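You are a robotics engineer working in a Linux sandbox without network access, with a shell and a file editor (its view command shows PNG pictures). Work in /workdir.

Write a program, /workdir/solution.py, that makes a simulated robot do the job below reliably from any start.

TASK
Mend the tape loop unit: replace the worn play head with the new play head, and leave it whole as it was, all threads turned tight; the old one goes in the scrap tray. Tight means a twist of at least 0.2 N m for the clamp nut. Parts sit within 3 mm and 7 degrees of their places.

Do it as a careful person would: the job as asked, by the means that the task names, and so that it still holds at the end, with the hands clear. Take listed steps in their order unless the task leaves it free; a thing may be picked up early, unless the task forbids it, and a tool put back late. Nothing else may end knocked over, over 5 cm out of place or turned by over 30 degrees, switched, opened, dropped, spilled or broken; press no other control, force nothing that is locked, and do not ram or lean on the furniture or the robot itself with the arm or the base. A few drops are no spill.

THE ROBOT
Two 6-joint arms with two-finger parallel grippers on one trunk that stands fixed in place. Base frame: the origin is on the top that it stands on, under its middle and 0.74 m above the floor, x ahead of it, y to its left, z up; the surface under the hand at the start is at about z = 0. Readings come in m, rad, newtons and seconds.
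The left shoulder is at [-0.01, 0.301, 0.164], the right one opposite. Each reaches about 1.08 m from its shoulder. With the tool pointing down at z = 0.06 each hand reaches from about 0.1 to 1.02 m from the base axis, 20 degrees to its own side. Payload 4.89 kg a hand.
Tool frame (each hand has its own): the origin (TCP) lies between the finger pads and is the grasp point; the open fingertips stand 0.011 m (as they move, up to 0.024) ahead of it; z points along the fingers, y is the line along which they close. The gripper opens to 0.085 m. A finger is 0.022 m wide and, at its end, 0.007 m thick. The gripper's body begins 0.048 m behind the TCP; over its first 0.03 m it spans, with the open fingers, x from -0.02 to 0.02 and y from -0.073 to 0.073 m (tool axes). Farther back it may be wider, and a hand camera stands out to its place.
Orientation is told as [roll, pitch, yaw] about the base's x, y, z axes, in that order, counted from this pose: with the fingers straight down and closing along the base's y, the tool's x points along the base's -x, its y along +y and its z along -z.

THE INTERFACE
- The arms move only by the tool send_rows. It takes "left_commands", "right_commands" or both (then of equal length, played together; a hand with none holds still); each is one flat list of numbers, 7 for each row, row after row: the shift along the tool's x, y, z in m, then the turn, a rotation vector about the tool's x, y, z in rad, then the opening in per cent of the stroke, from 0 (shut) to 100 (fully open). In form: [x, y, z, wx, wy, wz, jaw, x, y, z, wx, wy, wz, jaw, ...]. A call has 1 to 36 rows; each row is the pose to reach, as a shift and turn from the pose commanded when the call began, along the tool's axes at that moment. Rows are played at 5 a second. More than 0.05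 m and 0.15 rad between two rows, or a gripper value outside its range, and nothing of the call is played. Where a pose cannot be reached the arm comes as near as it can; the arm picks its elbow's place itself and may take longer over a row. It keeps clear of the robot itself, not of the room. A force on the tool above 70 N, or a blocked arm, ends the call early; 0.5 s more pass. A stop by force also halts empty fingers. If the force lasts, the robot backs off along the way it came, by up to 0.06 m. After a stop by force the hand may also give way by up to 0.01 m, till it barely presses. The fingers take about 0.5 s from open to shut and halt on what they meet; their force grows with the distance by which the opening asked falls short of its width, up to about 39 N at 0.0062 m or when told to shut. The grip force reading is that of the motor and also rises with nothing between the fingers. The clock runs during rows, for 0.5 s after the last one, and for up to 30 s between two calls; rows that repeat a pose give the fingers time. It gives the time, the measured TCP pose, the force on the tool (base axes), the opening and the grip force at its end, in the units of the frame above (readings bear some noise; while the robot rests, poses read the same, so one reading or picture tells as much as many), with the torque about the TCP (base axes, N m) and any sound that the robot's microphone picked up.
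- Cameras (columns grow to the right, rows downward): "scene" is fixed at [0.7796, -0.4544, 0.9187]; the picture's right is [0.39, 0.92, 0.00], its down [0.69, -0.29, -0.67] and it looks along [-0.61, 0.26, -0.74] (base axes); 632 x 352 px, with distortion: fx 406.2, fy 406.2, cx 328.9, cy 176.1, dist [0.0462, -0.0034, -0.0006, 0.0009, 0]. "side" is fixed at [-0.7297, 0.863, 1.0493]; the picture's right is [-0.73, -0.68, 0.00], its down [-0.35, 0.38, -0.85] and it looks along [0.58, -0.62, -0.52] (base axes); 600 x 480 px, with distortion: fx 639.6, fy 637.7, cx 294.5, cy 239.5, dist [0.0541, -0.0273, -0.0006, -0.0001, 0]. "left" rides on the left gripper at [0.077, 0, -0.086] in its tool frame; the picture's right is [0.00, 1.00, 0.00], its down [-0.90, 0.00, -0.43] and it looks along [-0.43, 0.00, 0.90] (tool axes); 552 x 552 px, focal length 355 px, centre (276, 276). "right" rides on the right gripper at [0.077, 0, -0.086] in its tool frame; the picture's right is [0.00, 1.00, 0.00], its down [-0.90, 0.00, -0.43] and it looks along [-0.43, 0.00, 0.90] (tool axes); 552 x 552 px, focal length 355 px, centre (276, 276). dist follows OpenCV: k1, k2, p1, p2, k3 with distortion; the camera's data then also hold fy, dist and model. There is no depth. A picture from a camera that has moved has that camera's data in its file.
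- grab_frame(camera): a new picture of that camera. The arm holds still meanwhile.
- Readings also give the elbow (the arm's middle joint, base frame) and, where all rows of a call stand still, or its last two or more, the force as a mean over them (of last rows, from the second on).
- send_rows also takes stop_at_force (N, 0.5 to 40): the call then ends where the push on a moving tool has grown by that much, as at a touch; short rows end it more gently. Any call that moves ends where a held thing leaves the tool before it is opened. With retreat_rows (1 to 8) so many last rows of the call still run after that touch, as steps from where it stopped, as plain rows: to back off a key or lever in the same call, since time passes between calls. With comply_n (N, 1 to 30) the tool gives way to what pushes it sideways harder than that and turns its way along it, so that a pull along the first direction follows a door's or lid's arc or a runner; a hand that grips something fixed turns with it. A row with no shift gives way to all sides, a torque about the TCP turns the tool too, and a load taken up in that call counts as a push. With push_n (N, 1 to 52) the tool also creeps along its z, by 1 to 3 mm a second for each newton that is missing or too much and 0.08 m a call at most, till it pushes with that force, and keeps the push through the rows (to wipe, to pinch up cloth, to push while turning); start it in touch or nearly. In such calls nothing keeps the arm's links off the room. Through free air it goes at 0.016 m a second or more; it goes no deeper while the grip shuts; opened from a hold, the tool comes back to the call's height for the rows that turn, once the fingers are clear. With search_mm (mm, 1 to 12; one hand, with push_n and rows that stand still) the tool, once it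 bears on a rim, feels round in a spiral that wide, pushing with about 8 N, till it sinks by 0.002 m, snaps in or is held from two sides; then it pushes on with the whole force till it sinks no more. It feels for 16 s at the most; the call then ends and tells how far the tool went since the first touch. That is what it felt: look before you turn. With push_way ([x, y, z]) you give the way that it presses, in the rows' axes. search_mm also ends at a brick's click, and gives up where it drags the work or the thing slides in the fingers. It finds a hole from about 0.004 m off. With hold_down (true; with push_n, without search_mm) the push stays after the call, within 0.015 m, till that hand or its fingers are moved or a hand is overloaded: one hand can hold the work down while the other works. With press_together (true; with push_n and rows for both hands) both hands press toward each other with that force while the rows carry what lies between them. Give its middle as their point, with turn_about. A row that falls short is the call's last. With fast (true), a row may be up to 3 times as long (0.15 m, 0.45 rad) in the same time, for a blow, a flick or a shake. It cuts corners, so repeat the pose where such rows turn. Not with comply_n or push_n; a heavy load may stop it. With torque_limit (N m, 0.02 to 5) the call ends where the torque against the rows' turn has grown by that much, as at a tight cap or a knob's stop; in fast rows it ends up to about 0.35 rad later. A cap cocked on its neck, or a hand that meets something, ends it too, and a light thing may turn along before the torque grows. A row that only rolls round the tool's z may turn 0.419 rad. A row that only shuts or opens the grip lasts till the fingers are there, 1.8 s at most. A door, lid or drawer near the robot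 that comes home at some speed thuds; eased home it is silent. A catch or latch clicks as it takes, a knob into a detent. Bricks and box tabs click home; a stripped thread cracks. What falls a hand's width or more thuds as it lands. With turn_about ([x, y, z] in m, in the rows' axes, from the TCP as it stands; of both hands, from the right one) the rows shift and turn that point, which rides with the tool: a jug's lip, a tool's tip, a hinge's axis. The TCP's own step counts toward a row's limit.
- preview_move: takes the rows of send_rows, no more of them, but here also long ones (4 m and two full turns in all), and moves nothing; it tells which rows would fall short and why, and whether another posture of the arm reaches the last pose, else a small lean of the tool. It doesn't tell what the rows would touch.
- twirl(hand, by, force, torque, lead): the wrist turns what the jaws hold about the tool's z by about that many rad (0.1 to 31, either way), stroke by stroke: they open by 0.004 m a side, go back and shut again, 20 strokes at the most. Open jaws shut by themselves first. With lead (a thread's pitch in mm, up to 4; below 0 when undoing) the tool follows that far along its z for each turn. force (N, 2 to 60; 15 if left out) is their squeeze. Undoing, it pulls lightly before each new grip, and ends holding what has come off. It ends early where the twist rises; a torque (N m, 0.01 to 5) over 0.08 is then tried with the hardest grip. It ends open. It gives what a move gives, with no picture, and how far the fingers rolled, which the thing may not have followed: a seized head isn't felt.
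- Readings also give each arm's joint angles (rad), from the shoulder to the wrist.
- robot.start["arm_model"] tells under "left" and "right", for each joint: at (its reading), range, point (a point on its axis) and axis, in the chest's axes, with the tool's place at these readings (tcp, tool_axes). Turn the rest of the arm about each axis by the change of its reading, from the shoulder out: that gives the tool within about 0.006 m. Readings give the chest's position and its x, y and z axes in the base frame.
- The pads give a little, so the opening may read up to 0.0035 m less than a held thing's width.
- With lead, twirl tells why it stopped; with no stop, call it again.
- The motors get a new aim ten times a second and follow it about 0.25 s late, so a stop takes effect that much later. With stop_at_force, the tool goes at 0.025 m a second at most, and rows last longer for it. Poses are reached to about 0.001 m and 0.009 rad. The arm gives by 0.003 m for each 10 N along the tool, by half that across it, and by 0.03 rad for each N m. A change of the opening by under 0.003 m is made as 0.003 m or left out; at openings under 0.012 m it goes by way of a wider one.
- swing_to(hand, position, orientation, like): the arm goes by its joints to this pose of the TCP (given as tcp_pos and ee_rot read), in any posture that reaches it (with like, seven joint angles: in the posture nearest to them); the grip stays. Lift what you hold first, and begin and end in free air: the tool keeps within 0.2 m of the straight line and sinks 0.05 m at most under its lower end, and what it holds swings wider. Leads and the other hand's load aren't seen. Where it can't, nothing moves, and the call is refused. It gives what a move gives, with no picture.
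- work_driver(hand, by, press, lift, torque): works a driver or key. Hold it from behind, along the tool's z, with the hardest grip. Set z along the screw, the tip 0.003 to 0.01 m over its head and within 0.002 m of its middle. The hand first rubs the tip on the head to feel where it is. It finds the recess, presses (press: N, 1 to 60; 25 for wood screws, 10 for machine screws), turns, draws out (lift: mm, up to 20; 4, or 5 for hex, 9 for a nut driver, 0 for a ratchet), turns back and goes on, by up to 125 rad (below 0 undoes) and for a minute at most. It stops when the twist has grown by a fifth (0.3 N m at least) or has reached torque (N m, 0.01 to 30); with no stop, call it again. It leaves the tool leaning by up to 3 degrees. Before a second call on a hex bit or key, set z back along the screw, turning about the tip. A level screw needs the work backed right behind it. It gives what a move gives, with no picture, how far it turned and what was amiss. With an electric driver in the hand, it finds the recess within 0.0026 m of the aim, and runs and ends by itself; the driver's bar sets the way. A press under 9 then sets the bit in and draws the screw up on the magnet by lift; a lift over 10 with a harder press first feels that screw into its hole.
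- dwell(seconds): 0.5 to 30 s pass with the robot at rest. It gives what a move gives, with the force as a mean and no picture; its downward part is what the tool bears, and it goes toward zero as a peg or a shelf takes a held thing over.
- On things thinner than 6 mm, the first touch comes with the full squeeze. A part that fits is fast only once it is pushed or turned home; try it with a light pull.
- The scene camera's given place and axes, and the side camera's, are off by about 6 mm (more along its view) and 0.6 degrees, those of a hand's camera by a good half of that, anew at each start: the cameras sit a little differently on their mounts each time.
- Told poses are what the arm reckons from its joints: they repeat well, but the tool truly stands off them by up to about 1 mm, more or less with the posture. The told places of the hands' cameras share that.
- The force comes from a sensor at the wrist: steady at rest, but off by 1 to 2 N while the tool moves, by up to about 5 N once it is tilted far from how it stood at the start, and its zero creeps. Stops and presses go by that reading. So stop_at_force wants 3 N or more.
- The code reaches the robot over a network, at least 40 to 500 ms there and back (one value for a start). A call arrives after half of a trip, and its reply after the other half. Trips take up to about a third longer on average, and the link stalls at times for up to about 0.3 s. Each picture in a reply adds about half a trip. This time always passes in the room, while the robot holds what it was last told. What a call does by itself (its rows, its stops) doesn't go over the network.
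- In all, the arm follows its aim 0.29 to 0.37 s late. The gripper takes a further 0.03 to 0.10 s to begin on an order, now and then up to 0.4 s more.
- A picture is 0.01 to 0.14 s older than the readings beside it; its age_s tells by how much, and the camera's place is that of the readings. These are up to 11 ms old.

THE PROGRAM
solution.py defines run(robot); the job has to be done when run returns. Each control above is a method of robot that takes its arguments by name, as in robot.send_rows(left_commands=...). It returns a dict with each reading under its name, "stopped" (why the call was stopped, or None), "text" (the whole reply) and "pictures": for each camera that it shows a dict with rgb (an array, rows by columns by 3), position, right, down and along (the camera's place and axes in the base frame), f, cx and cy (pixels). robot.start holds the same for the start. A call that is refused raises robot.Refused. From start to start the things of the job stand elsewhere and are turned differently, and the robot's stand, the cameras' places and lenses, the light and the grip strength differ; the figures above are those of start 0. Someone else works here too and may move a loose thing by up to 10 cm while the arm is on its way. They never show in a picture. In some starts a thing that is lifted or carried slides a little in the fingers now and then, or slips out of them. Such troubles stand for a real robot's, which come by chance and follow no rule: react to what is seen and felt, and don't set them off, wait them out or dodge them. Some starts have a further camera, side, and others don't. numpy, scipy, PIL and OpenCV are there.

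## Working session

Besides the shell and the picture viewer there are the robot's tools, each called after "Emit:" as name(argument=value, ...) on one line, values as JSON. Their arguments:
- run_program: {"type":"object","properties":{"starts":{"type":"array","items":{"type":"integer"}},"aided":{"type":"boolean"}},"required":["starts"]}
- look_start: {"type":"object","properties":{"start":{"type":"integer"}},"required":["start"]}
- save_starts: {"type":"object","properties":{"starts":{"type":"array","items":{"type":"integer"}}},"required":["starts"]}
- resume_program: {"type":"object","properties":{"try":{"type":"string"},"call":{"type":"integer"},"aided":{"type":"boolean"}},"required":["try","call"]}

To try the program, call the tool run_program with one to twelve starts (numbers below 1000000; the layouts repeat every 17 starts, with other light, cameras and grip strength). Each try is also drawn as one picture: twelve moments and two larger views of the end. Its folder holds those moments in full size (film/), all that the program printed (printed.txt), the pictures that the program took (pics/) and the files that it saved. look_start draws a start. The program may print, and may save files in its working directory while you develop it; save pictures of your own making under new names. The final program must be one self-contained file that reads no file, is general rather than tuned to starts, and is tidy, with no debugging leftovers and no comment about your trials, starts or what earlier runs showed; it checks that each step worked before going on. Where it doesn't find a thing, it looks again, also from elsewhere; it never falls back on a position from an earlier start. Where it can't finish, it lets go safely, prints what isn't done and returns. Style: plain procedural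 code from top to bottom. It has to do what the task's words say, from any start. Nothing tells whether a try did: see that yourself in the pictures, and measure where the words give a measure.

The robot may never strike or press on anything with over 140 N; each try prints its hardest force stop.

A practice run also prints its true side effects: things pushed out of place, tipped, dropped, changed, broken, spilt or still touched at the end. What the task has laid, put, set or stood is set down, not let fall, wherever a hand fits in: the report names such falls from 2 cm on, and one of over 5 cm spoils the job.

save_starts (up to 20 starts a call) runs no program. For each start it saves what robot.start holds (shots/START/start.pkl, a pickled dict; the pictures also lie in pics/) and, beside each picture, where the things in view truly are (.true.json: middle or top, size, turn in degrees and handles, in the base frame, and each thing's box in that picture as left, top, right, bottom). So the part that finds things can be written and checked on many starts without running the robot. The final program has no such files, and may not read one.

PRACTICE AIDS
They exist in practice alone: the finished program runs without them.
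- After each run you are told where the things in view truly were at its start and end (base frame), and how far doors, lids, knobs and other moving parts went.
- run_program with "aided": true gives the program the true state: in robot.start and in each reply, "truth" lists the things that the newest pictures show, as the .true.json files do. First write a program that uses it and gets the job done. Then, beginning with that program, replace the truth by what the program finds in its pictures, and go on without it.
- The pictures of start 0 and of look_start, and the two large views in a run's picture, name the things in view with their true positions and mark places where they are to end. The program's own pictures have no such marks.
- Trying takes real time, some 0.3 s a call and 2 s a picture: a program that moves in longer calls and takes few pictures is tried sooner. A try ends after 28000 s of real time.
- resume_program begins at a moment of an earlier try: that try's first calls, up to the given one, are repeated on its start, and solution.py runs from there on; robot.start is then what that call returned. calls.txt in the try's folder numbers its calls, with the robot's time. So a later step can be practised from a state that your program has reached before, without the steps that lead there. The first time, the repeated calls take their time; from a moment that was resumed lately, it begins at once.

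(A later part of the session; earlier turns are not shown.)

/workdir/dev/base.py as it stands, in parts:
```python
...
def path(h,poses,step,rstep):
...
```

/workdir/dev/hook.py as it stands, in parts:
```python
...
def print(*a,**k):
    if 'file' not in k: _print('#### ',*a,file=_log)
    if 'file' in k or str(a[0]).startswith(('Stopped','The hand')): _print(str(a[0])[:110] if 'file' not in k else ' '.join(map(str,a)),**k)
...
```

```bash
cd /workdir && grep -n "ARM_FOOT\|'stood'\|'strayed'" dev/sol.py | head -30; cp dev/sol.py solution.py; cp dev/sol.py dev/sol_056.py; grep -n "open(\|truth\|import " solution.py; sed -n 1475,1520p solution.py
```

```text
524:    table = on_wood(ring).any() or 0.08 < np.linalg.norm(points.mean(0)[:2] - ARM_FOOT) < 0.22
579:                yaw += PI * ((pose[:3, 3] - state['stood']) @ pose[:3, 0] < 0) * astray
629:ARM_FOOT = np.array([0.06, 0.42])
702:            state['stood'], state['upset'] = where(name)[:3, 3], True
704:            state['strayed'].add(name)
769:    return hand[:2] + 0.242 * np.sin(hand[4]) * heading(hand[3])[:2] - ARM_FOOT
923:    bearing = np.arctan2(*(target[:2] - ARM_FOOT)[::-1])
983:        state['strayed'].discard(name)
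1000:        state['stood'] = before[:3, 3] - before[:3, 2]
1013:        state['strayed'].add(name)
1045:        state['stood'] = where('pad')[:3, 3]
1046:        if not note('new head', views, state['stood'], 0.15):
1205:        inward = max(0.0, 0.3 - np.linalg.norm(spots[0][:2] + shift[:2] - ARM_FOOT))
1330:        elif upright and landmark in state['strayed']:
1334:                state['strayed'].discard(name)
1413:    spots = spots[np.linalg.norm(spots[:, :2] - ARM_FOOT, axis=1) > 0.26]
1483:                    state['stood'] = pose[:3, 3] - pose[:3, 2]
1577:    if name in state['seated'] or name in state['lost'] | state['strayed']:
1687:        fallen = state['strayed'].intersection(names, INNER)
7:from itertools import product
9:import cv2
10:import numpy as np
11:from scipy.spatial.transform import Rotation
    poses = [round_nut(name, PARKING[name])] if name in PARKING and grip[2, 2] < -0.99 and sure else []
    for on_table in (False, True):
        if on_table:
            poses = free_spots([frame(yaw=yaw) @ rest for yaw in yaws], [grip, between(rest, hand_pose(next_grip))])
        for pose in poses:
            if bring_over(pose, 0.012):
                if lower_onto(pose):
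                    release(pose)
                    state['stood'] = pose[:3, 3] - pose[:3, 2]
                    if not (sure or on_edge(name)) or 'head' in name:
                        state['lost'].add(name)
                    state['shapes'][name] = kind_of(name) if upright else None
                    return
                rise()
    raise Trouble(f'there is no free place for the {name}')


def empty_hand():
    """Let go of what is held, in its seat or on a free place, and lift the hand clear."""
    if state['held'] and state['held'][0] in state['seated']:
        release(None)
    rise()
    if state['held']:
        lay_down()


def retry(step, *arguments, tries=8):
    """Do a step; after a mishap, get the hand free and empty and do it again."""
    last = None
    for _ in range(tries):
        try:
            if last:
                empty_hand()
            return step(*arguments)
        except Mishap as mishap:
            print(f'Trying again, as {mishap}.')
            last = mishap
    raise Trouble(f'{last}, time after time')


# ---------------------------------------------------------------- the steps of the job

def turn_nut(angle, rate=0.4, **options):
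    """Turn the hand about the stud, clockwise from above, and follow the thread."""
    return move(here() - angle * np.array([0, 0, PITCH / (2 * PI), 1, 0]), turn=rate, **options)
```

Emit:
run_program(starts=[401,402,403,404,405,406,407,408,409,410])

```text
start 401: the program ran to its end; ended at 909 s after 464 calls; force stops 0; side effects: none; picture: runs/056_start401/film.png
truly, at the start (base frame, m): tape loop unit middle [0.206, 0.087, 0.066], turned -107.0 degrees; new play head middle [0.287, 0.427, 0.009], turned 105.0 degrees; head cover middle [0.194, 0.091, 0.105], turned -107.0 degrees; echo scrap top [0.263, -0.215, 0.004], turned -72.0 degrees; echo leaflet middle [0.506, 0.054, 0.133], turned -92.0 degrees; spare head pad middle [0.22, 0.403, 0.006], turned -86.0 degrees
truly, at the end (base frame, m): tape loop unit middle [0.205, 0.087, 0.066], turned -107.0 degrees; new play head middle [0.184, 0.056, 0.091], turned -108.0 degrees; head cover middle [0.194, 0.091, 0.105], turned -108.0 degrees; worn play head middle [0.261, -0.214, 0.019], turned -72.0 degrees; echo scrap top [0.263, -0.215, 0.004], turned -72.0 degrees; spare head pad middle [0.22, 0.403, 0.006], turned -86.0 degrees

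start 402: the program ran to its end; ended at 917 s after 466 calls; force stops 0; side effects: none; picture: runs/056_start402/film.png
truly, at the start (base frame, m): tape loop unit middle [0.198, 0.034, 0.066], turned -89.0 degrees; new play head middle [0.29, 0.335, 0.011], turned 82.0 degrees; head cover middle [0.186, 0.033, 0.105], turned -89.0 degrees; echo scrap top [0.243, -0.311, 0.004], turned -115.0 degrees; echo leaflet middle [0.493, -0.051, 0.133], turned -107.0 degrees; red kids t-shirt middle [0.452, -0.518, 0.044], its own corners (two of the hem, then the upper outer ends) [[0.446, -0.458, 0.01], [0.46, -0.519, 0.006], [0.349, -0.561, 0.005], [0.534, -0.471, 0.005]], the middle of its top edge [0.422, -0.563, 0.009], 16% lying open; merch bin middle [0.44, -0.513, 0.043], turned -90.0 degrees
truly, at the end (base frame, m): tape loop unit middle [0.198, 0.034, 0.066], turned -89.0 degrees; new play head middle [0.187, -0.003, 0.091], turned -89.0 degrees; head cover middle [0.186, 0.034, 0.105], turned -89.0 degrees; worn play head middle [0.241, -0.311, 0.019], turned -115.0 degrees; echo scrap top [0.243, -0.311, 0.004], turned -115.0 degrees; spare head pad middle [0.229, 0.337, 0.006], turned -96.0 degrees; purple mini lead middle [0.395, 0.507, 0.011]

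start 403: the program ran to its end; ended at 1294 s after 586 calls; force stops 0; side effects: none; picture: runs/056_start403/film.png
truly, at the start (base frame, m): tape loop unit middle [0.225, 0.099, 0.066], turned -94.0 degrees; new play head middle [0.216, 0.437, 0.027], turned 150.0 degrees; head cover middle [0.213, 0.1, 0.105], turned -94.0 degrees; echo scrap top [0.227, -0.185, 0.004], turned -89.0 degrees; echo leaflet middle [0.517, 0.029, 0.133], turned -98.0 degrees; purple mini plug middle [0.549, 0.607, 0.014], turned -90.0 degrees; red mini plug middle [0.549, 0.639, 0.014], turned -90.0 degrees; purple mini lead middle [0.395, 0.607, 0.011]; green mini plug middle [0.549, 0.671, 0.014], turned -90.0 degrees; red mini lead middle [0.395, 0.639, 0.011]; left lead board middle [0.395, 0.655, 0.004], turned -90.0 degrees; green mini lead middle [0.395, 0.671, 0.011]; orange mini plug middle [0.549, 0.703, 0.014], turned -90.0 degrees; spare head pad middle [0.231, 0.417, 0.006], turned -69.0 degrees
truly, at the end (base frame, m): tape loop unit middle [0.225, 0.099, 0.066], turned -94.0 degrees; head cover middle [0.213, 0.1, 0.105], turned -94.0 degrees; worn play head middle [0.225, -0.183, 0.019], turned -89.0 degrees; echo scrap top [0.227, -0.185, 0.004], turned -89.0 degrees; spare head pad middle [0.231, 0.417, 0.006], turned -69.0 degrees
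Trying again, as the bar slipped out of the fingers.
Trying again, as the cover did not go into its seat.

start 404: the program ran to its end; ended at 936 s after 484 calls; force stops 0; side effects: none; picture: runs/056_start404/film.png
truly, at the start (base frame, m): tape loop unit middle [0.161, 0.075, 0.066], turned -85.0 degrees; new play head middle [0.2, 0.312, 0.027], turned -49.0 degrees; head cover middle [0.149, 0.074, 0.105], turned -85.0 degrees; purple mini plug middle [0.548, 0.557, 0.014], turned -90.0 degrees; red mini plug middle [0.548, 0.589, 0.014], turned -90.0 degrees; green mini plug middle [0.548, 0.621, 0.014], turned -90.0 degrees; echo leaflet middle [0.464, 0.12, 0.133], turned -99.0 degrees; orange mini plug middle [0.548, 0.653, 0.014], turned -90.0 degrees; purple mini lead middle [0.395, 0.557, 0.011]; red mini lead middle [0.395, 0.589, 0.011]; left lead board middle [0.395, 0.605, 0.004], turned -90.0 degrees; green mini lead middle [0.395, 0.621, 0.011]; orange mini lead middle [0.395, 0.653, 0.011]
truly, at the end (base frame, m): tape loop unit middle [0.161, 0.075, 0.066], turned -85.0 degrees; new play head middle [0.152, 0.037, 0.091], turned -86.0 degrees; head cover middle [0.149, 0.074, 0.105], turned -85.0 degrees; worn play head middle [0.233, -0.215, 0.019], turned -69.0 degrees; echo scrap top [0.235, -0.214, 0.004], turned -69.0 degrees; echo leaflet middle [0.464, 0.12, 0.133], turned -99.0 degrees; spare head pad middle [0.23, 0.34, 0.006], turned -90.0 degrees

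start 405: the program ran to its end; ended at 880 s after 479 calls; force stops 0; side effects: none; picture: runs/056_start405/film.png
truly, at the start (base frame, m): tape loop unit middle [0.184, 0.076, 0.066], turned -103.0 degrees; new play head middle [0.244, 0.344, 0.015], turned -164.0 degrees; head cover middle [0.172, 0.079, 0.105], turned -103.0 degrees; echo scrap top [0.236, -0.191, 0.004], turned -123.0 degrees; echo leaflet middle [0.495, 0.074, 0.133], turned -96.0 degrees; purple mini plug middle [0.549, 0.607, 0.014], turned -90.0 degrees; red mini plug middle [0.549, 0.639, 0.014], turned -90.0 degrees; purple mini lead middle [0.395, 0.607, 0.011]; green mini plug middle [0.549, 0.671, 0.014], turned -90.0 degrees; red mini lead middle [0.395, 0.639, 0.011]; orange mini plug middle [0.549, 0.703, 0.014], turned -90.0 degrees; left lead board middle [0.395, 0.655, 0.004], turned -90.0 degrees; green mini lead middle [0.395, 0.671, 0.011]; orange mini lead middle [0.395, 0.703, 0.011]
truly, at the end (base frame, m): tape loop unit middle [0.184, 0.076, 0.066], turned -103.0 degrees; new play head middle [0.164, 0.043, 0.091], turned -103.0 degrees; head cover middle [0.172, 0.079, 0.105], turned -103.0 degrees; worn play head middle [0.233, -0.189, 0.019], turned -123.0 degrees; echo scrap top [0.236, -0.191, 0.004], turned -123.0 degrees; spare head pad middle [0.237, 0.394, 0.006], turned -92.0 degrees; echo leaflet middle [0.495, 0.074, 0.133], turned -96.0 degrees

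start 406: the program ran to its end; ended at 1009 s after 471 calls; force stops 0; side effects: none; picture: runs/056_start406/film.png
truly, at the start (base frame, m): tape loop unit middle [0.225, 0.116, 0.066], turned -79.0 degrees; new play head middle [0.261, 0.415, 0.009], turned 97.0 degrees; head cover middle [0.213, 0.113, 0.105], turned -79.0 degrees; echo scrap top [0.264, -0.169, 0.004], turned -92.0 degrees; echo leaflet middle [0.506, 0.101, 0.133], turned -90.0 degrees; purple mini plug middle [0.549, 0.607, 0.014], turned -90.0 degrees; red mini plug middle [0.549, 0.639, 0.014], turned -90.0 degrees; green mini plug middle [0.549, 0.671, 0.014], turned -90.0 degrees; purple mini lead middle [0.395, 0.607, 0.011]; orange mini plug middle [0.549, 0.703, 0.014], turned -90.0 degrees; red mini lead middle [0.395, 0.639, 0.011]; green mini lead middle [0.395, 0.671, 0.011]; left lead board middle [0.395, 0.655, 0.004], turned -90.0 degrees; orange mini lead middle [0.395, 0.703, 0.011]
truly, at the end (base frame, m): tape loop unit middle [0.224, 0.116, 0.066], turned -79.0 degrees; head cover middle [0.212, 0.113, 0.105], turned -79.0 degrees; worn play head middle [0.262, -0.169, 0.019], turned -92.0 degrees; echo scrap top [0.264, -0.169, 0.004], turned -92.0 degrees; echo leaflet middle [0.506, 0.101, 0.133], turned -90.0 degrees; spare head pad middle [0.208, 0.389, 0.006], turned -76.0 degrees

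start 407: the program ran to its end; ended at 1057 s after 465 calls; force stops 0; side effects: none; picture: runs/056_start407/film.png
truly, at the start (base frame, m): tape loop unit middle [0.214, 0.049, 0.066], turned -90.0 degrees; new play head middle [0.283, 0.32, 0.009], turned 80.0 degrees; head cover middle [0.202, 0.048, 0.105], turned -90.0 degrees; echo leaflet middle [0.488, 0.035, 0.133], turned -107.0 degrees
truly, at the end (base frame, m): tape loop unit middle [0.214, 0.049, 0.066], turned -90.0 degrees; new play head middle [0.202, 0.012, 0.091], turned -90.0 degrees; head cover middle [0.202, 0.048, 0.105], turned -89.0 degrees; worn play head middle [0.222, -0.268, 0.019], turned -110.0 degrees; echo scrap top [0.225, -0.268, 0.004], turned -110.0 degrees; spare head pad middle [0.224, 0.33, 0.006], turned -99.0 degrees; purple mini lead middle [0.395, 0.507, 0.011]

start 408: the program ran to its end; ended at 952 s after 475 calls; force stops 0; side effects: none; picture: runs/056_start408/film.png
truly, at the start (base frame, m): tape loop unit middle [0.196, -0.108, 0.066], turned -86.0 degrees; new play head middle [0.16, 0.183, 0.011], turned -86.0 degrees; head cover middle [0.184, -0.109, 0.105], turned -86.0 degrees; echo scrap top [0.24, -0.363, 0.004], turned -89.0 degrees; echo leaflet middle [0.463, -0.039, 0.133], turned -94.0 degrees; red kids t-shirt middle [0.452, -0.618, 0.044], its own corners (two of the hem, then the upper outer ends) [[0.446, -0.558, 0.01], [0.46, -0.619, 0.006], [0.349, -0.661, 0.005], [0.534, -0.571, 0.005]], the middle of its top edge [0.422, -0.663, 0.009], 16% lying open; merch bin middle [0.44, -0.613, 0.043], turned -90.0 degrees; scrap tray middle [0.24, -0.363, 0.011], turned -89.0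 degrees
truly, at the end (base frame, m): tape loop unit middle [0.195, -0.108, 0.066], turned -86.0 degrees; new play head middle [0.186, -0.146, 0.091], turned -86.0 degrees; head cover middle [0.183, -0.109, 0.105], turned -86.0 degrees; worn play head middle [0.238, -0.362, 0.019], turned -89.0 degrees; echo scrap top [0.24, -0.363, 0.004], turned -89.0 degrees; purple mini lead middle [0.395, 0.407, 0.011]; red mini lead middle [0.395, 0.439, 0.011]; purple mini plug middle [0.242, 0.407, 0.014], turned 90.0 degrees; green mini lead middle [0.395, 0.471, 0.011]; left lead board middle [0.395, 0.455, 0.004], turned -90.0 degrees; red mini plug middle [0.242, 0.439, 0.014], turned 90.0 degrees; green mini plug middle [0.242, 0.471, 0.014], turned 90.0 degrees; orange mini lead middle [0.395, 0.503, 0.011]

start 409: the program ran to its end; ended at 1058 s after 616 calls; force stops 0; side effects: none; picture: runs/056_start409/film.png
truly, at the start (base frame, m): tape loop unit middle [0.216, 0.124, 0.066], turned -90.0 degrees; new play head middle [0.219, 0.33, 0.009], turned 7.0 degrees; head cover middle [0.204, 0.124, 0.105], turned -90.0 degrees; echo scrap top [0.205, -0.172, 0.004], turned -63.0 degrees; echo leaflet middle [0.469, 0.101, 0.133], turned -80.0 degrees; purple mini plug middle [0.549, 0.607, 0.014], turned -90.0 degrees; purple mini lead middle [0.395, 0.607, 0.011]; red mini plug middle [0.549, 0.639, 0.014], turned -90.0 degrees; red mini lead middle [0.395, 0.639, 0.011]; green mini plug middle [0.549, 0.671, 0.014], turned -90.0 degrees; left lead board middle [0.395, 0.655, 0.004], turned -90.0 degrees; green mini lead middle [0.395, 0.671, 0.011]; orange mini plug middle [0.549, 0.703, 0.014], turned -90.0 degrees; orange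 mini lead middle [0.395, 0.703, 0.011]; spare head pad middle [0.216, 0.392, 0.006], turned -86.0 degrees
truly, at the end (base frame, m): tape loop unit middle [0.215, 0.124, 0.066], turned -90.0 degrees; new play head middle [0.204, 0.088, 0.091], turned -90.0 degrees; head cover middle [0.203, 0.124, 0.105], turned -89.0 degrees; worn play head middle [0.204, -0.174, 0.019], turned -153.0 degrees; echo scrap top [0.205, -0.172, 0.004], turned -63.0 degrees; echo leaflet middle [0.469, 0.101, 0.133], turned -80.0 degrees; spare head pad middle [0.216, 0.392, 0.006], turned -86.0 degrees
Trying again, as the cover did not go into its seat.

start 410: the program ran to its end; ended at 939 s after 465 calls; force stops 0; side effects: none; picture: runs/056_start410/film.png
truly, at the start (base frame, m): tape loop unit middle [0.177, 0.099, 0.066], turned -92.0 degrees; new play head middle [0.196, 0.325, 0.027], turned -113.0 degrees; head cover middle [0.165, 0.099, 0.105], turned -92.0 degrees; echo scrap top [0.158, -0.247, 0.004], turned -104.0 degrees; purple mini plug middle [0.499, 0.557, 0.014], turned -90.0 degrees; echo leaflet middle [0.44, -0.031, 0.133], turned -77.0 degrees; red mini plug middle [0.499, 0.589, 0.014], turned -90.0 degrees; purple mini lead middle [0.345, 0.557, 0.011]; green mini plug middle [0.499, 0.621, 0.014], turned -90.0 degrees; red mini lead middle [0.345, 0.589, 0.011]; green mini lead middle [0.345, 0.621, 0.011]; left lead board middle [0.345, 0.605, 0.004], turned -90.0 degrees; orange mini plug middle [0.499, 0.653, 0.014], turned -90.0 degrees; orange mini lead middle [0.345, 0.653, 0.011]; purple mini plug middle [0.192, 0.557, 0.014], turned 90.0 degrees; red mini plug middle [0.192, 0.589, 0.014], turned 90.0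 degrees
truly, at the end (base frame, m): tape loop unit middle [0.177, 0.099, 0.066], turned -92.0 degrees; new play head middle [0.164, 0.063, 0.091], turned -92.0 degrees; head cover middle [0.165, 0.099, 0.105], turned -92.0 degrees; worn play head middle [0.156, -0.246, 0.019], turned -104.0 degrees; echo scrap top [0.158, -0.247, 0.004], turned -104.0 degrees
```

```bash
cd /workdir && cat dev/endpics.py && python3 dev/endpics.py 056; for s in 401 403 406 409; do echo == $s; cat runs/056_start$s/printed.txt | tail -20; done; ls runs/056_start403 runs/056_start403/pics | tail -30
```

```text
# endpics.py run : the picture of the open unit after the last nut, for each start
import sys,glob,cv2,numpy as np,os
ims=[]
for d in sorted(glob.glob('/workdir/runs/%s_start*'%sys.argv[1])):
    fs=sorted(glob.glob(d+'/pics/*_left.png'),key=lambda f:int(os.path.basename(f).split('_')[0]))
    if not fs: continue
    k=int(os.environ.get('K',4))
    im=cv2.imread(fs[-k])[::-1,::-1]; im=(255*(im/255)**.7).astype(np.uint8); im=np.ascontiguousarray(cv2.resize(im,(330,330),interpolation=cv2.INTER_AREA))
    cv2.putText(im,os.path.basename(d)+' '+os.path.basename(fs[-k])[:3],(3,14),0,.5,(255,255,0),1); ims.append(im)
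while len(ims)%4: ims.append(ims[0]*0)
cv2.imwrite('/workdir/tmp/m.png',np.vstack([np.hstack(ims[i:i+4]) for i in range(0,len(ims),4)]))
== 401
== 403
Trying again, as the bar slipped out of the fingers.
Trying again, as the cover did not go into its seat.
== 406
== 409
Trying again, as the cover did not go into its seat.
529_left.json
529_left.png
537_left.json
537_left.png
572_left.json
572_left.png
575_left.json
575_left.png
583_left.json
583_left.png
599_left.json
599_left.png
602_left.json
602_left.png
605_left.json
605_left.png
608_left.json
608_left.png
611_left.json
611_left.png
614_left.json
614_left.png
617_left.json
617_left.png
620_left.json
620_left.png
629_left.json
629_left.png
637_left.json
637_left.png
```

View /workdir/tmp/m.png

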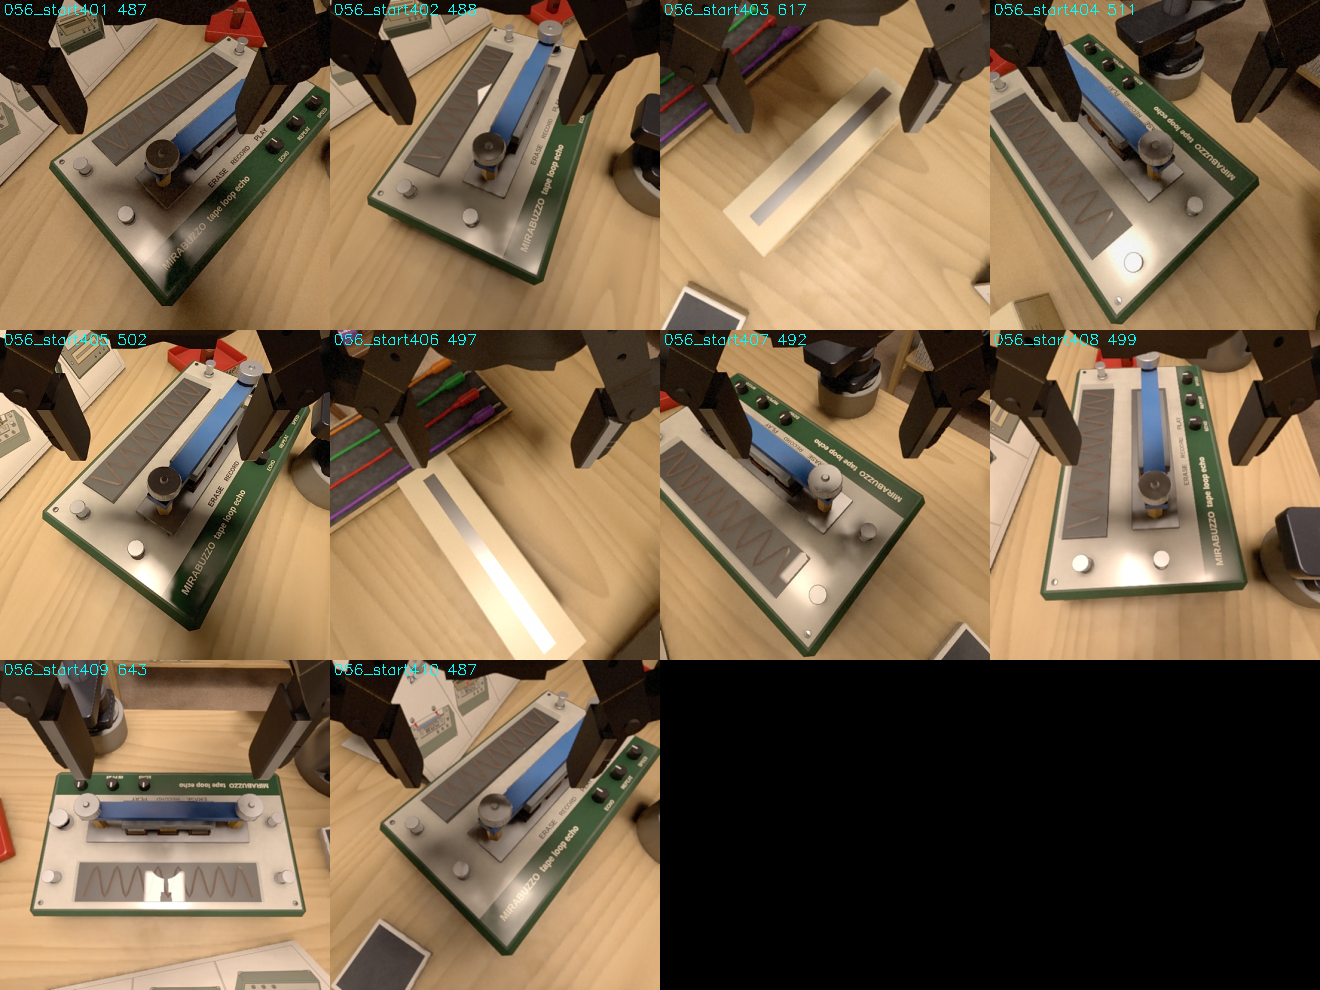

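```bash
cd /workdir && cat > dev/chk.py <<'EOF'
import sys,glob,cv2,numpy as np,os
d=sys.argv[1]; n=int(sys.argv[2])
fs=sorted(glob.glob(d+'/pics/*_left.png'),key=lambda f:int(os.path.basename(f).split('_')[0]))
print(len(fs))
ims=[]
for f in fs[-n:]:
    im=cv2.imread(f)[::-1,::-1]; im=(255*(im/255)**.7).astype(np.uint8); im=np.ascontiguousarray(cv2.resize(im,(230,230),interpolation=cv2.INTER_AREA))
    cv2.putText(im,os.path.basename(f)[:3],(3,14),0,.5,(255,255,0),1); ims.append(im)
while len(ims)%7: ims.append(ims[0]*0)
cv2.imwrite(sys.argv[3],np.vstack([np.hstack(ims[i:i+7]) for i in range(0,len(ims),7)]))
EOF
python3 dev/chk.py runs/056_start403 35 tmp/a.png; python3 dev/chk.py runs/056_start406 21 tmp/b.png; ls runs/056_start403 runs/056_start403/film
```

```text
102
75
runs/056_start403:
calls.txt
film
film.png
pics
printed.txt
solution.py

runs/056_start403/film:
00_0s.png
01_36s.png
02_85s.png
03_125s.png
04_214s.png
05_301s.png
06_472s.png
07_654s.png
08_804s.png
09_944s.png
10_1164s.png
11_1294s.png
```

View /workdir/tmp/a.png

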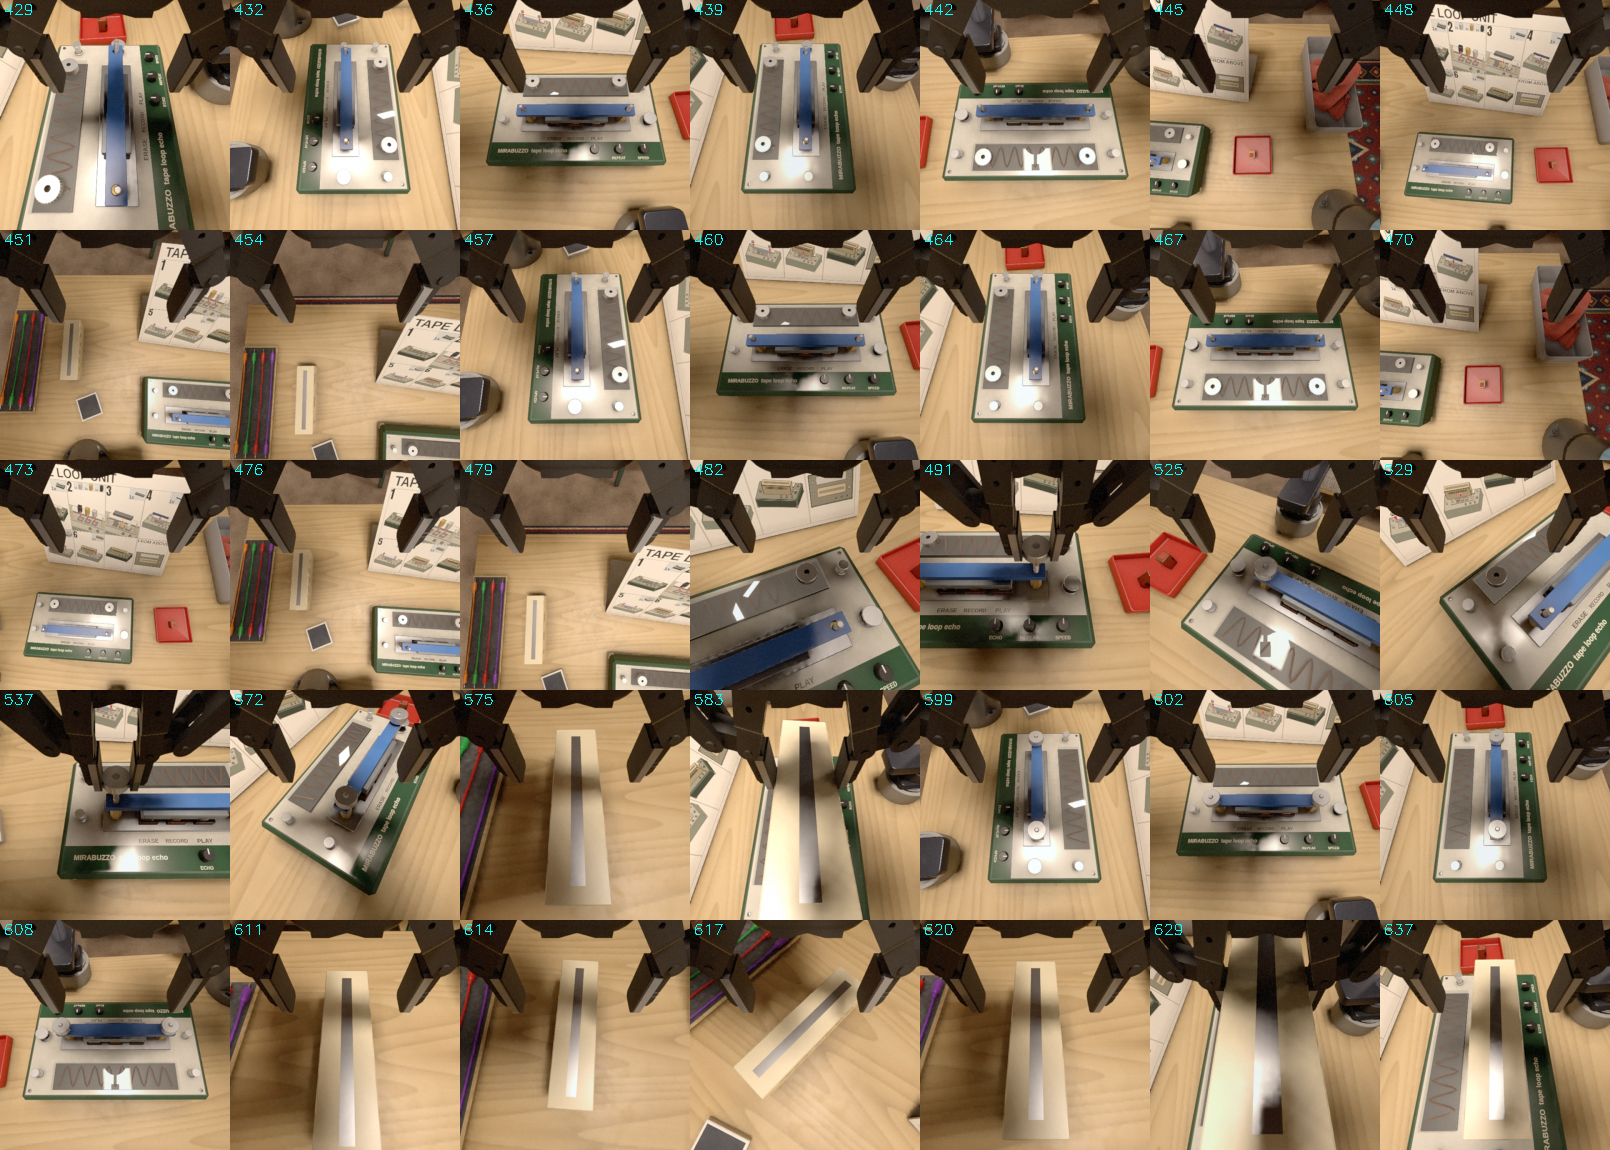

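View /workdir/tmp/b.png

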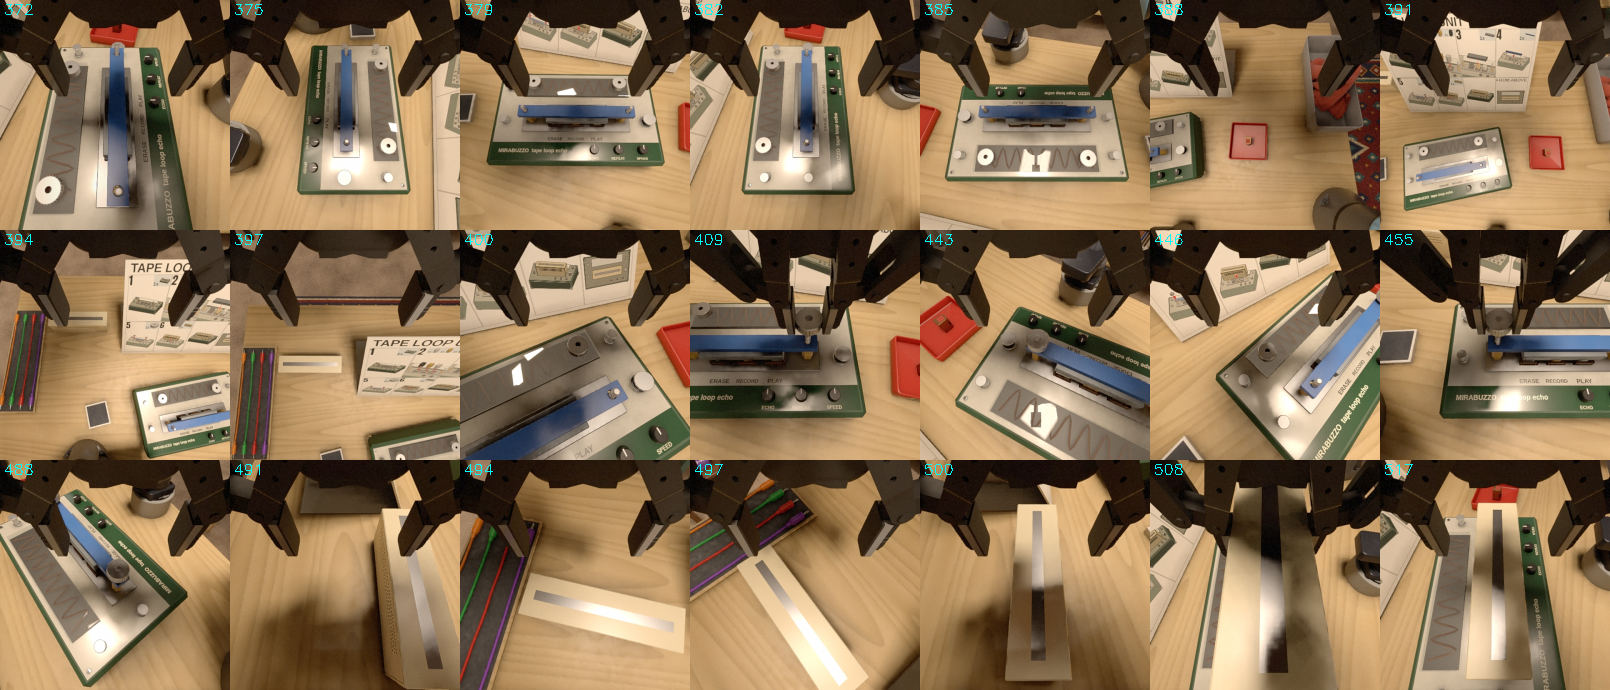

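```bash
cd /workdir && cat > dev/chk2.py <<'EOF'
import sys,glob,cv2,numpy as np,os
d=sys.argv[1]; a,b=int(sys.argv[2]),int(sys.argv[3])
fs=[f for f in sorted(glob.glob(d+'/pics/*_left.png'),key=lambda f:int(os.path.basename(f).split('_')[0])) if a<=int(os.path.basename(f).split('_')[0])<=b]
ims=[]
for f in fs:
    im=cv2.imread(f)[::-1,::-1]; im=(255*(im/255)**.7).astype(np.uint8); im=np.ascontiguousarray(cv2.resize(im,(260,260),interpolation=cv2.INTER_AREA))
    cv2.putText(im,os.path.basename(f)[:3],(3,14),0,.5,(255,255,0),1); ims.append(im)
while len(ims)%6: ims.append(ims[0]*0)
cv2.imwrite(sys.argv[4],np.vstack([np.hstack(ims[i:i+6]) for i in range(0,len(ims),6)]))
EOF
python3 dev/chk2.py runs/056_start403 270 400 tmp/a.png; python3 dev/chk2.py runs/056_start406 260 360 tmp/b.png; python3 dev/chk.py runs/056_start409 28 tmp/c.png
```

```text
81
```

View /workdir/tmp/a.png

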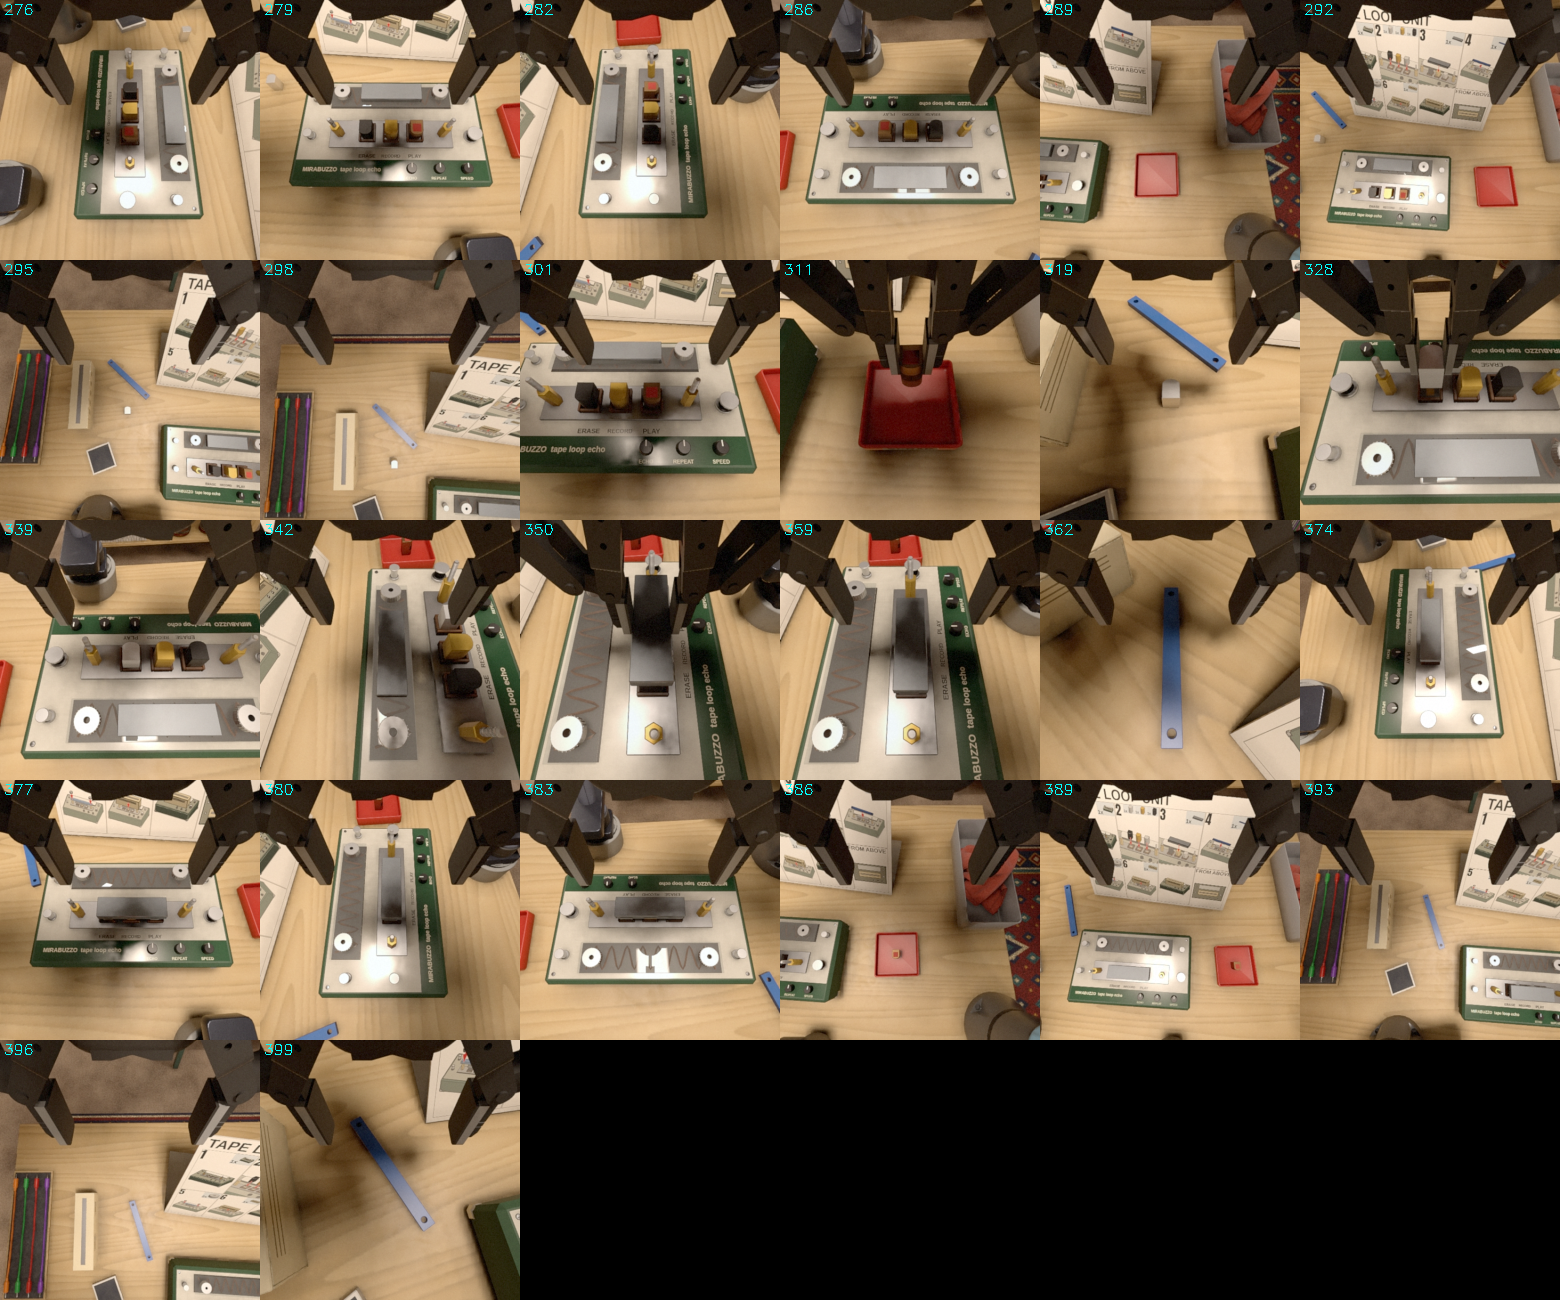

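View /workdir/tmp/b.png

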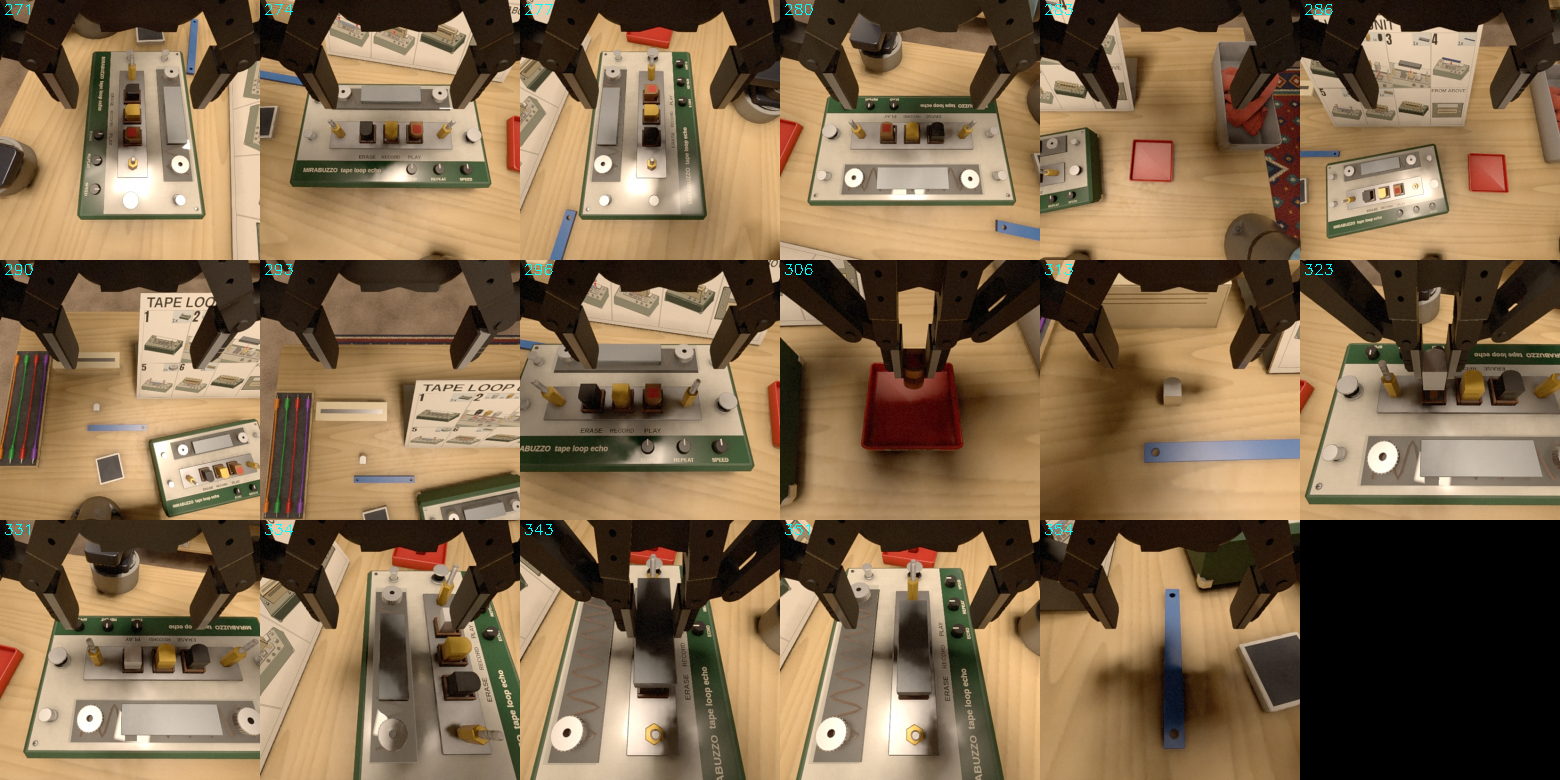

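View /workdir/tmp/c.png

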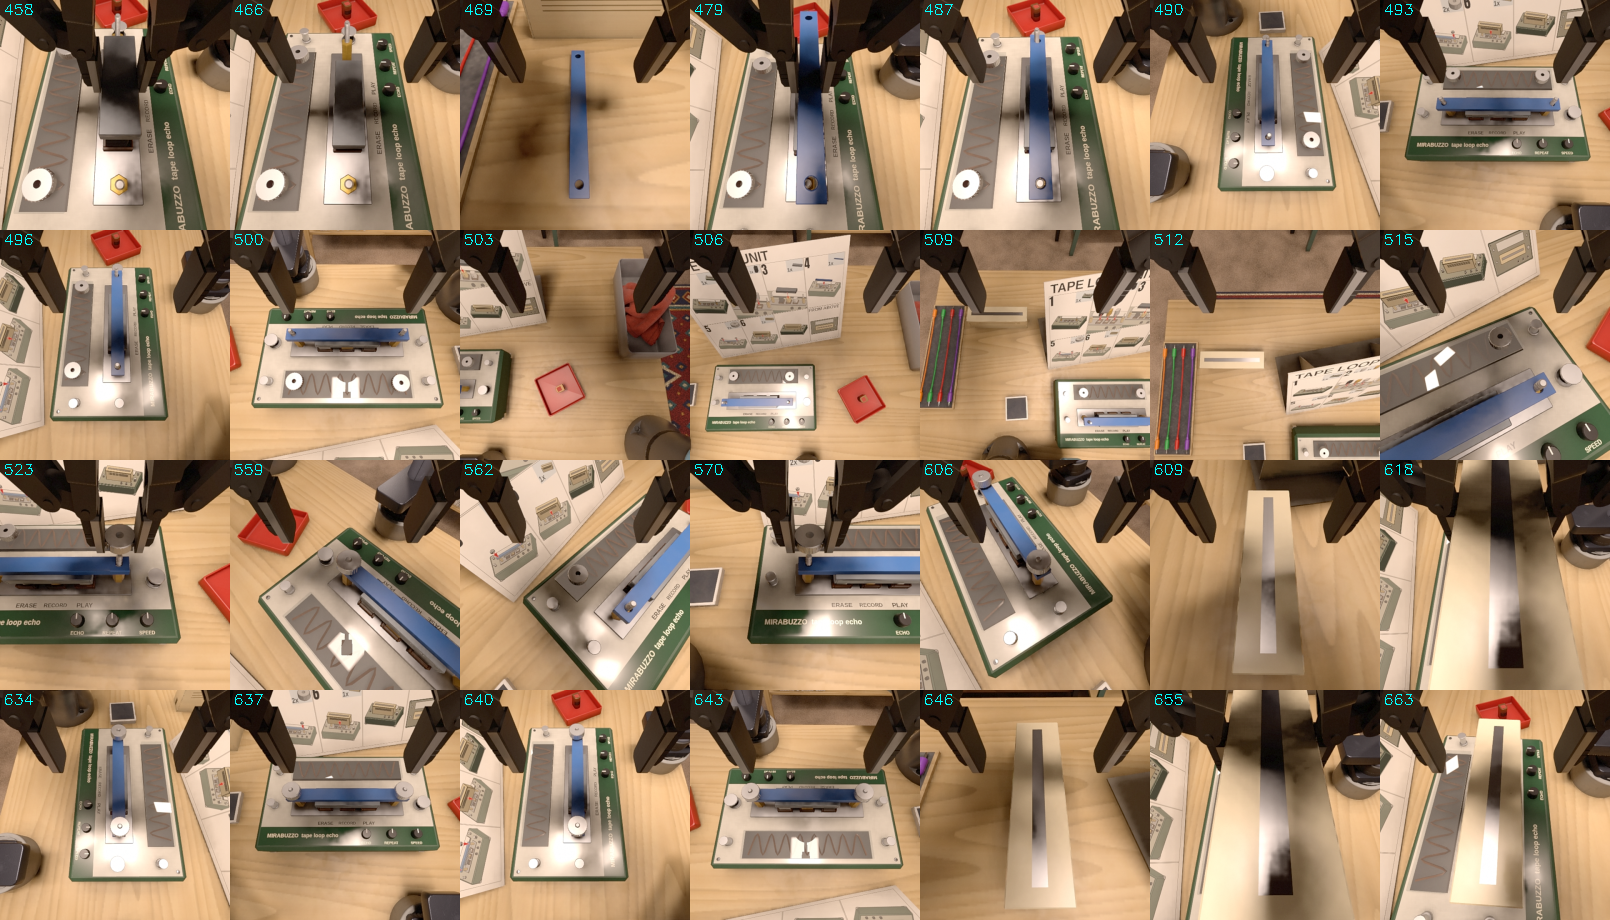

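```bash
cd /workdir && cmp solution.py runs/056_start410/solution.py && echo same; grep -n -i "trial\|debug\|start [0-9]\|earlier run\|imwrite\|pickle" solution.py; sed -n 1520,1575p solution.py; sed -n 1700,1731p solution.py; tail -5 runs/056_start410/calls.txt | cut -c1-200; cat runs/056_start4*/printed.txt
```

```text
same


def wind_back(way, opening=0.0):
    """Open, turn the hand as far as it goes against this way of turning, and shut again."""
    room = state['reply'][TURN_ROOM][1 if way > 0 else 0] + 0.15 * way
    goal = here() - [0, 0, 0, room, 0]
    # Any lower, the fingertips would rub on the bar.
    goal[2] = max(goal[2], SEATS['left nut'][2, 3] + GRIP['nut'] + PITCH)
    state['opening'] = 0.036
    play([here()] + line([goal], 1, 0.4))
    set_opening(opening)


def unscrew(turns):
    """Undo a nut that has been undone by so many turns, till a light pull lifts it."""
    while turns < 13:
        if turns > 4.5:
            start, before = here(), reading('force')[2]
            move(start + 0.003 * UP)
            if reading('force')[2] > before - 3.5:
                return
            move(start)
        wind_back(-1, 0.0228 if turns > 2 else 0.0)
        stroke = state['reply'][TURN_ROOM][1] + 0.15
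        turn_nut(stroke)
        turns -= stroke / (2 * PI)
    raise Trouble('a nut does not come undone')


def screw_on():
    turned = 0.0
    for _ in range(15):
        wind_back(1)
        start, stroke = here()[3], state['reply'][TURN_ROOM][0] - 0.15
        rate = 0.4 if turned + stroke < 5.2 * 2 * PI else 0.15
        stopped = turn_nut(stroke, rate, torque_limit=0.12)
        turned += start - here()[3]
        if stopped and tighten():
            return
    raise Trouble('a nut does not come tight')


def tighten():
    """Turn on in small steps till the twist is well over what is asked."""
    if state['reply'][TURN_ROOM][0] < 1.5:
        wind_back(1)
    twist = 0.0
    for _ in range(12):
        turn_nut(0.1)
        twist = max(twist, reading('ft_torque')[2])
        if twist > 0.32:
            break
    return twist > 0.25


def remove(name):
            move(here() * (1 - UP), step=0.004, stop_at_force=4)
            release(None)
    travel(SURVEY[1])


def run(robot):
    state.update(robot=robot, reply=robot.start, mount=np.eye(4), wood=np.zeros(3), held=None,
                 bare=np.zeros((1, 1), bool), stood=np.zeros(3), random=np.random.default_rng(0),
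                 snapped=False, upset=False, things={}, shapes={}, lost=set(), strayed=set(), wedged=set(), tried=[],
                 seated={name: seat for name, seat in SEATS.items() if name != 'new head'})
    state['near pictures'], state['far pictures'] = [], []
    steps = [('move the right arm aside', park_right_arm), ('find the things', take_stock),
             ('stand the new head up', approach, 'new head')]
    for group in (['cover'], INNER[:3], ['shield']):
        steps += [(f'take off the {name}', remove, name) for name in group] + [('look the unit over', record_unit)]
    steps += [('put the worn head in the scrap tray', scrap_worn_head)]
    steps += [(f'fit the {name}', refit, name) for name in ('new head', 'shield', 'bar')]
    steps += [('look the unit over', record_unit)]
    steps += [(f'fit the {name}', refit, name) for name in ('right nut', 'left nut', 'cover')]
    try:
        while steps:
            carry_out(*steps[0][1:])
            steps.pop(0)
            # What has fallen may have shifted other things too.
            if state['upset']:
                retry(record_unit)
    except Exception as trouble:
        print(f'Stopped, as {trouble}. Not done: ' + '; '.join(step[0] for step in steps) + '.')
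    try:
        let_go()
    except Exception as trouble:
        print(f'The hand could not be drawn back, as {trouble}.')
461 931.4 s send_rows
462 932.9 s send_rows
463 933.9 s send_rows
464 934.2 s preview_move
465 938.8 s send_rows
Trying again, as the bar slipped out of the fingers.
Trying again, as the cover did not go into its seat.
Trying again, as the cover did not go into its seat.
```

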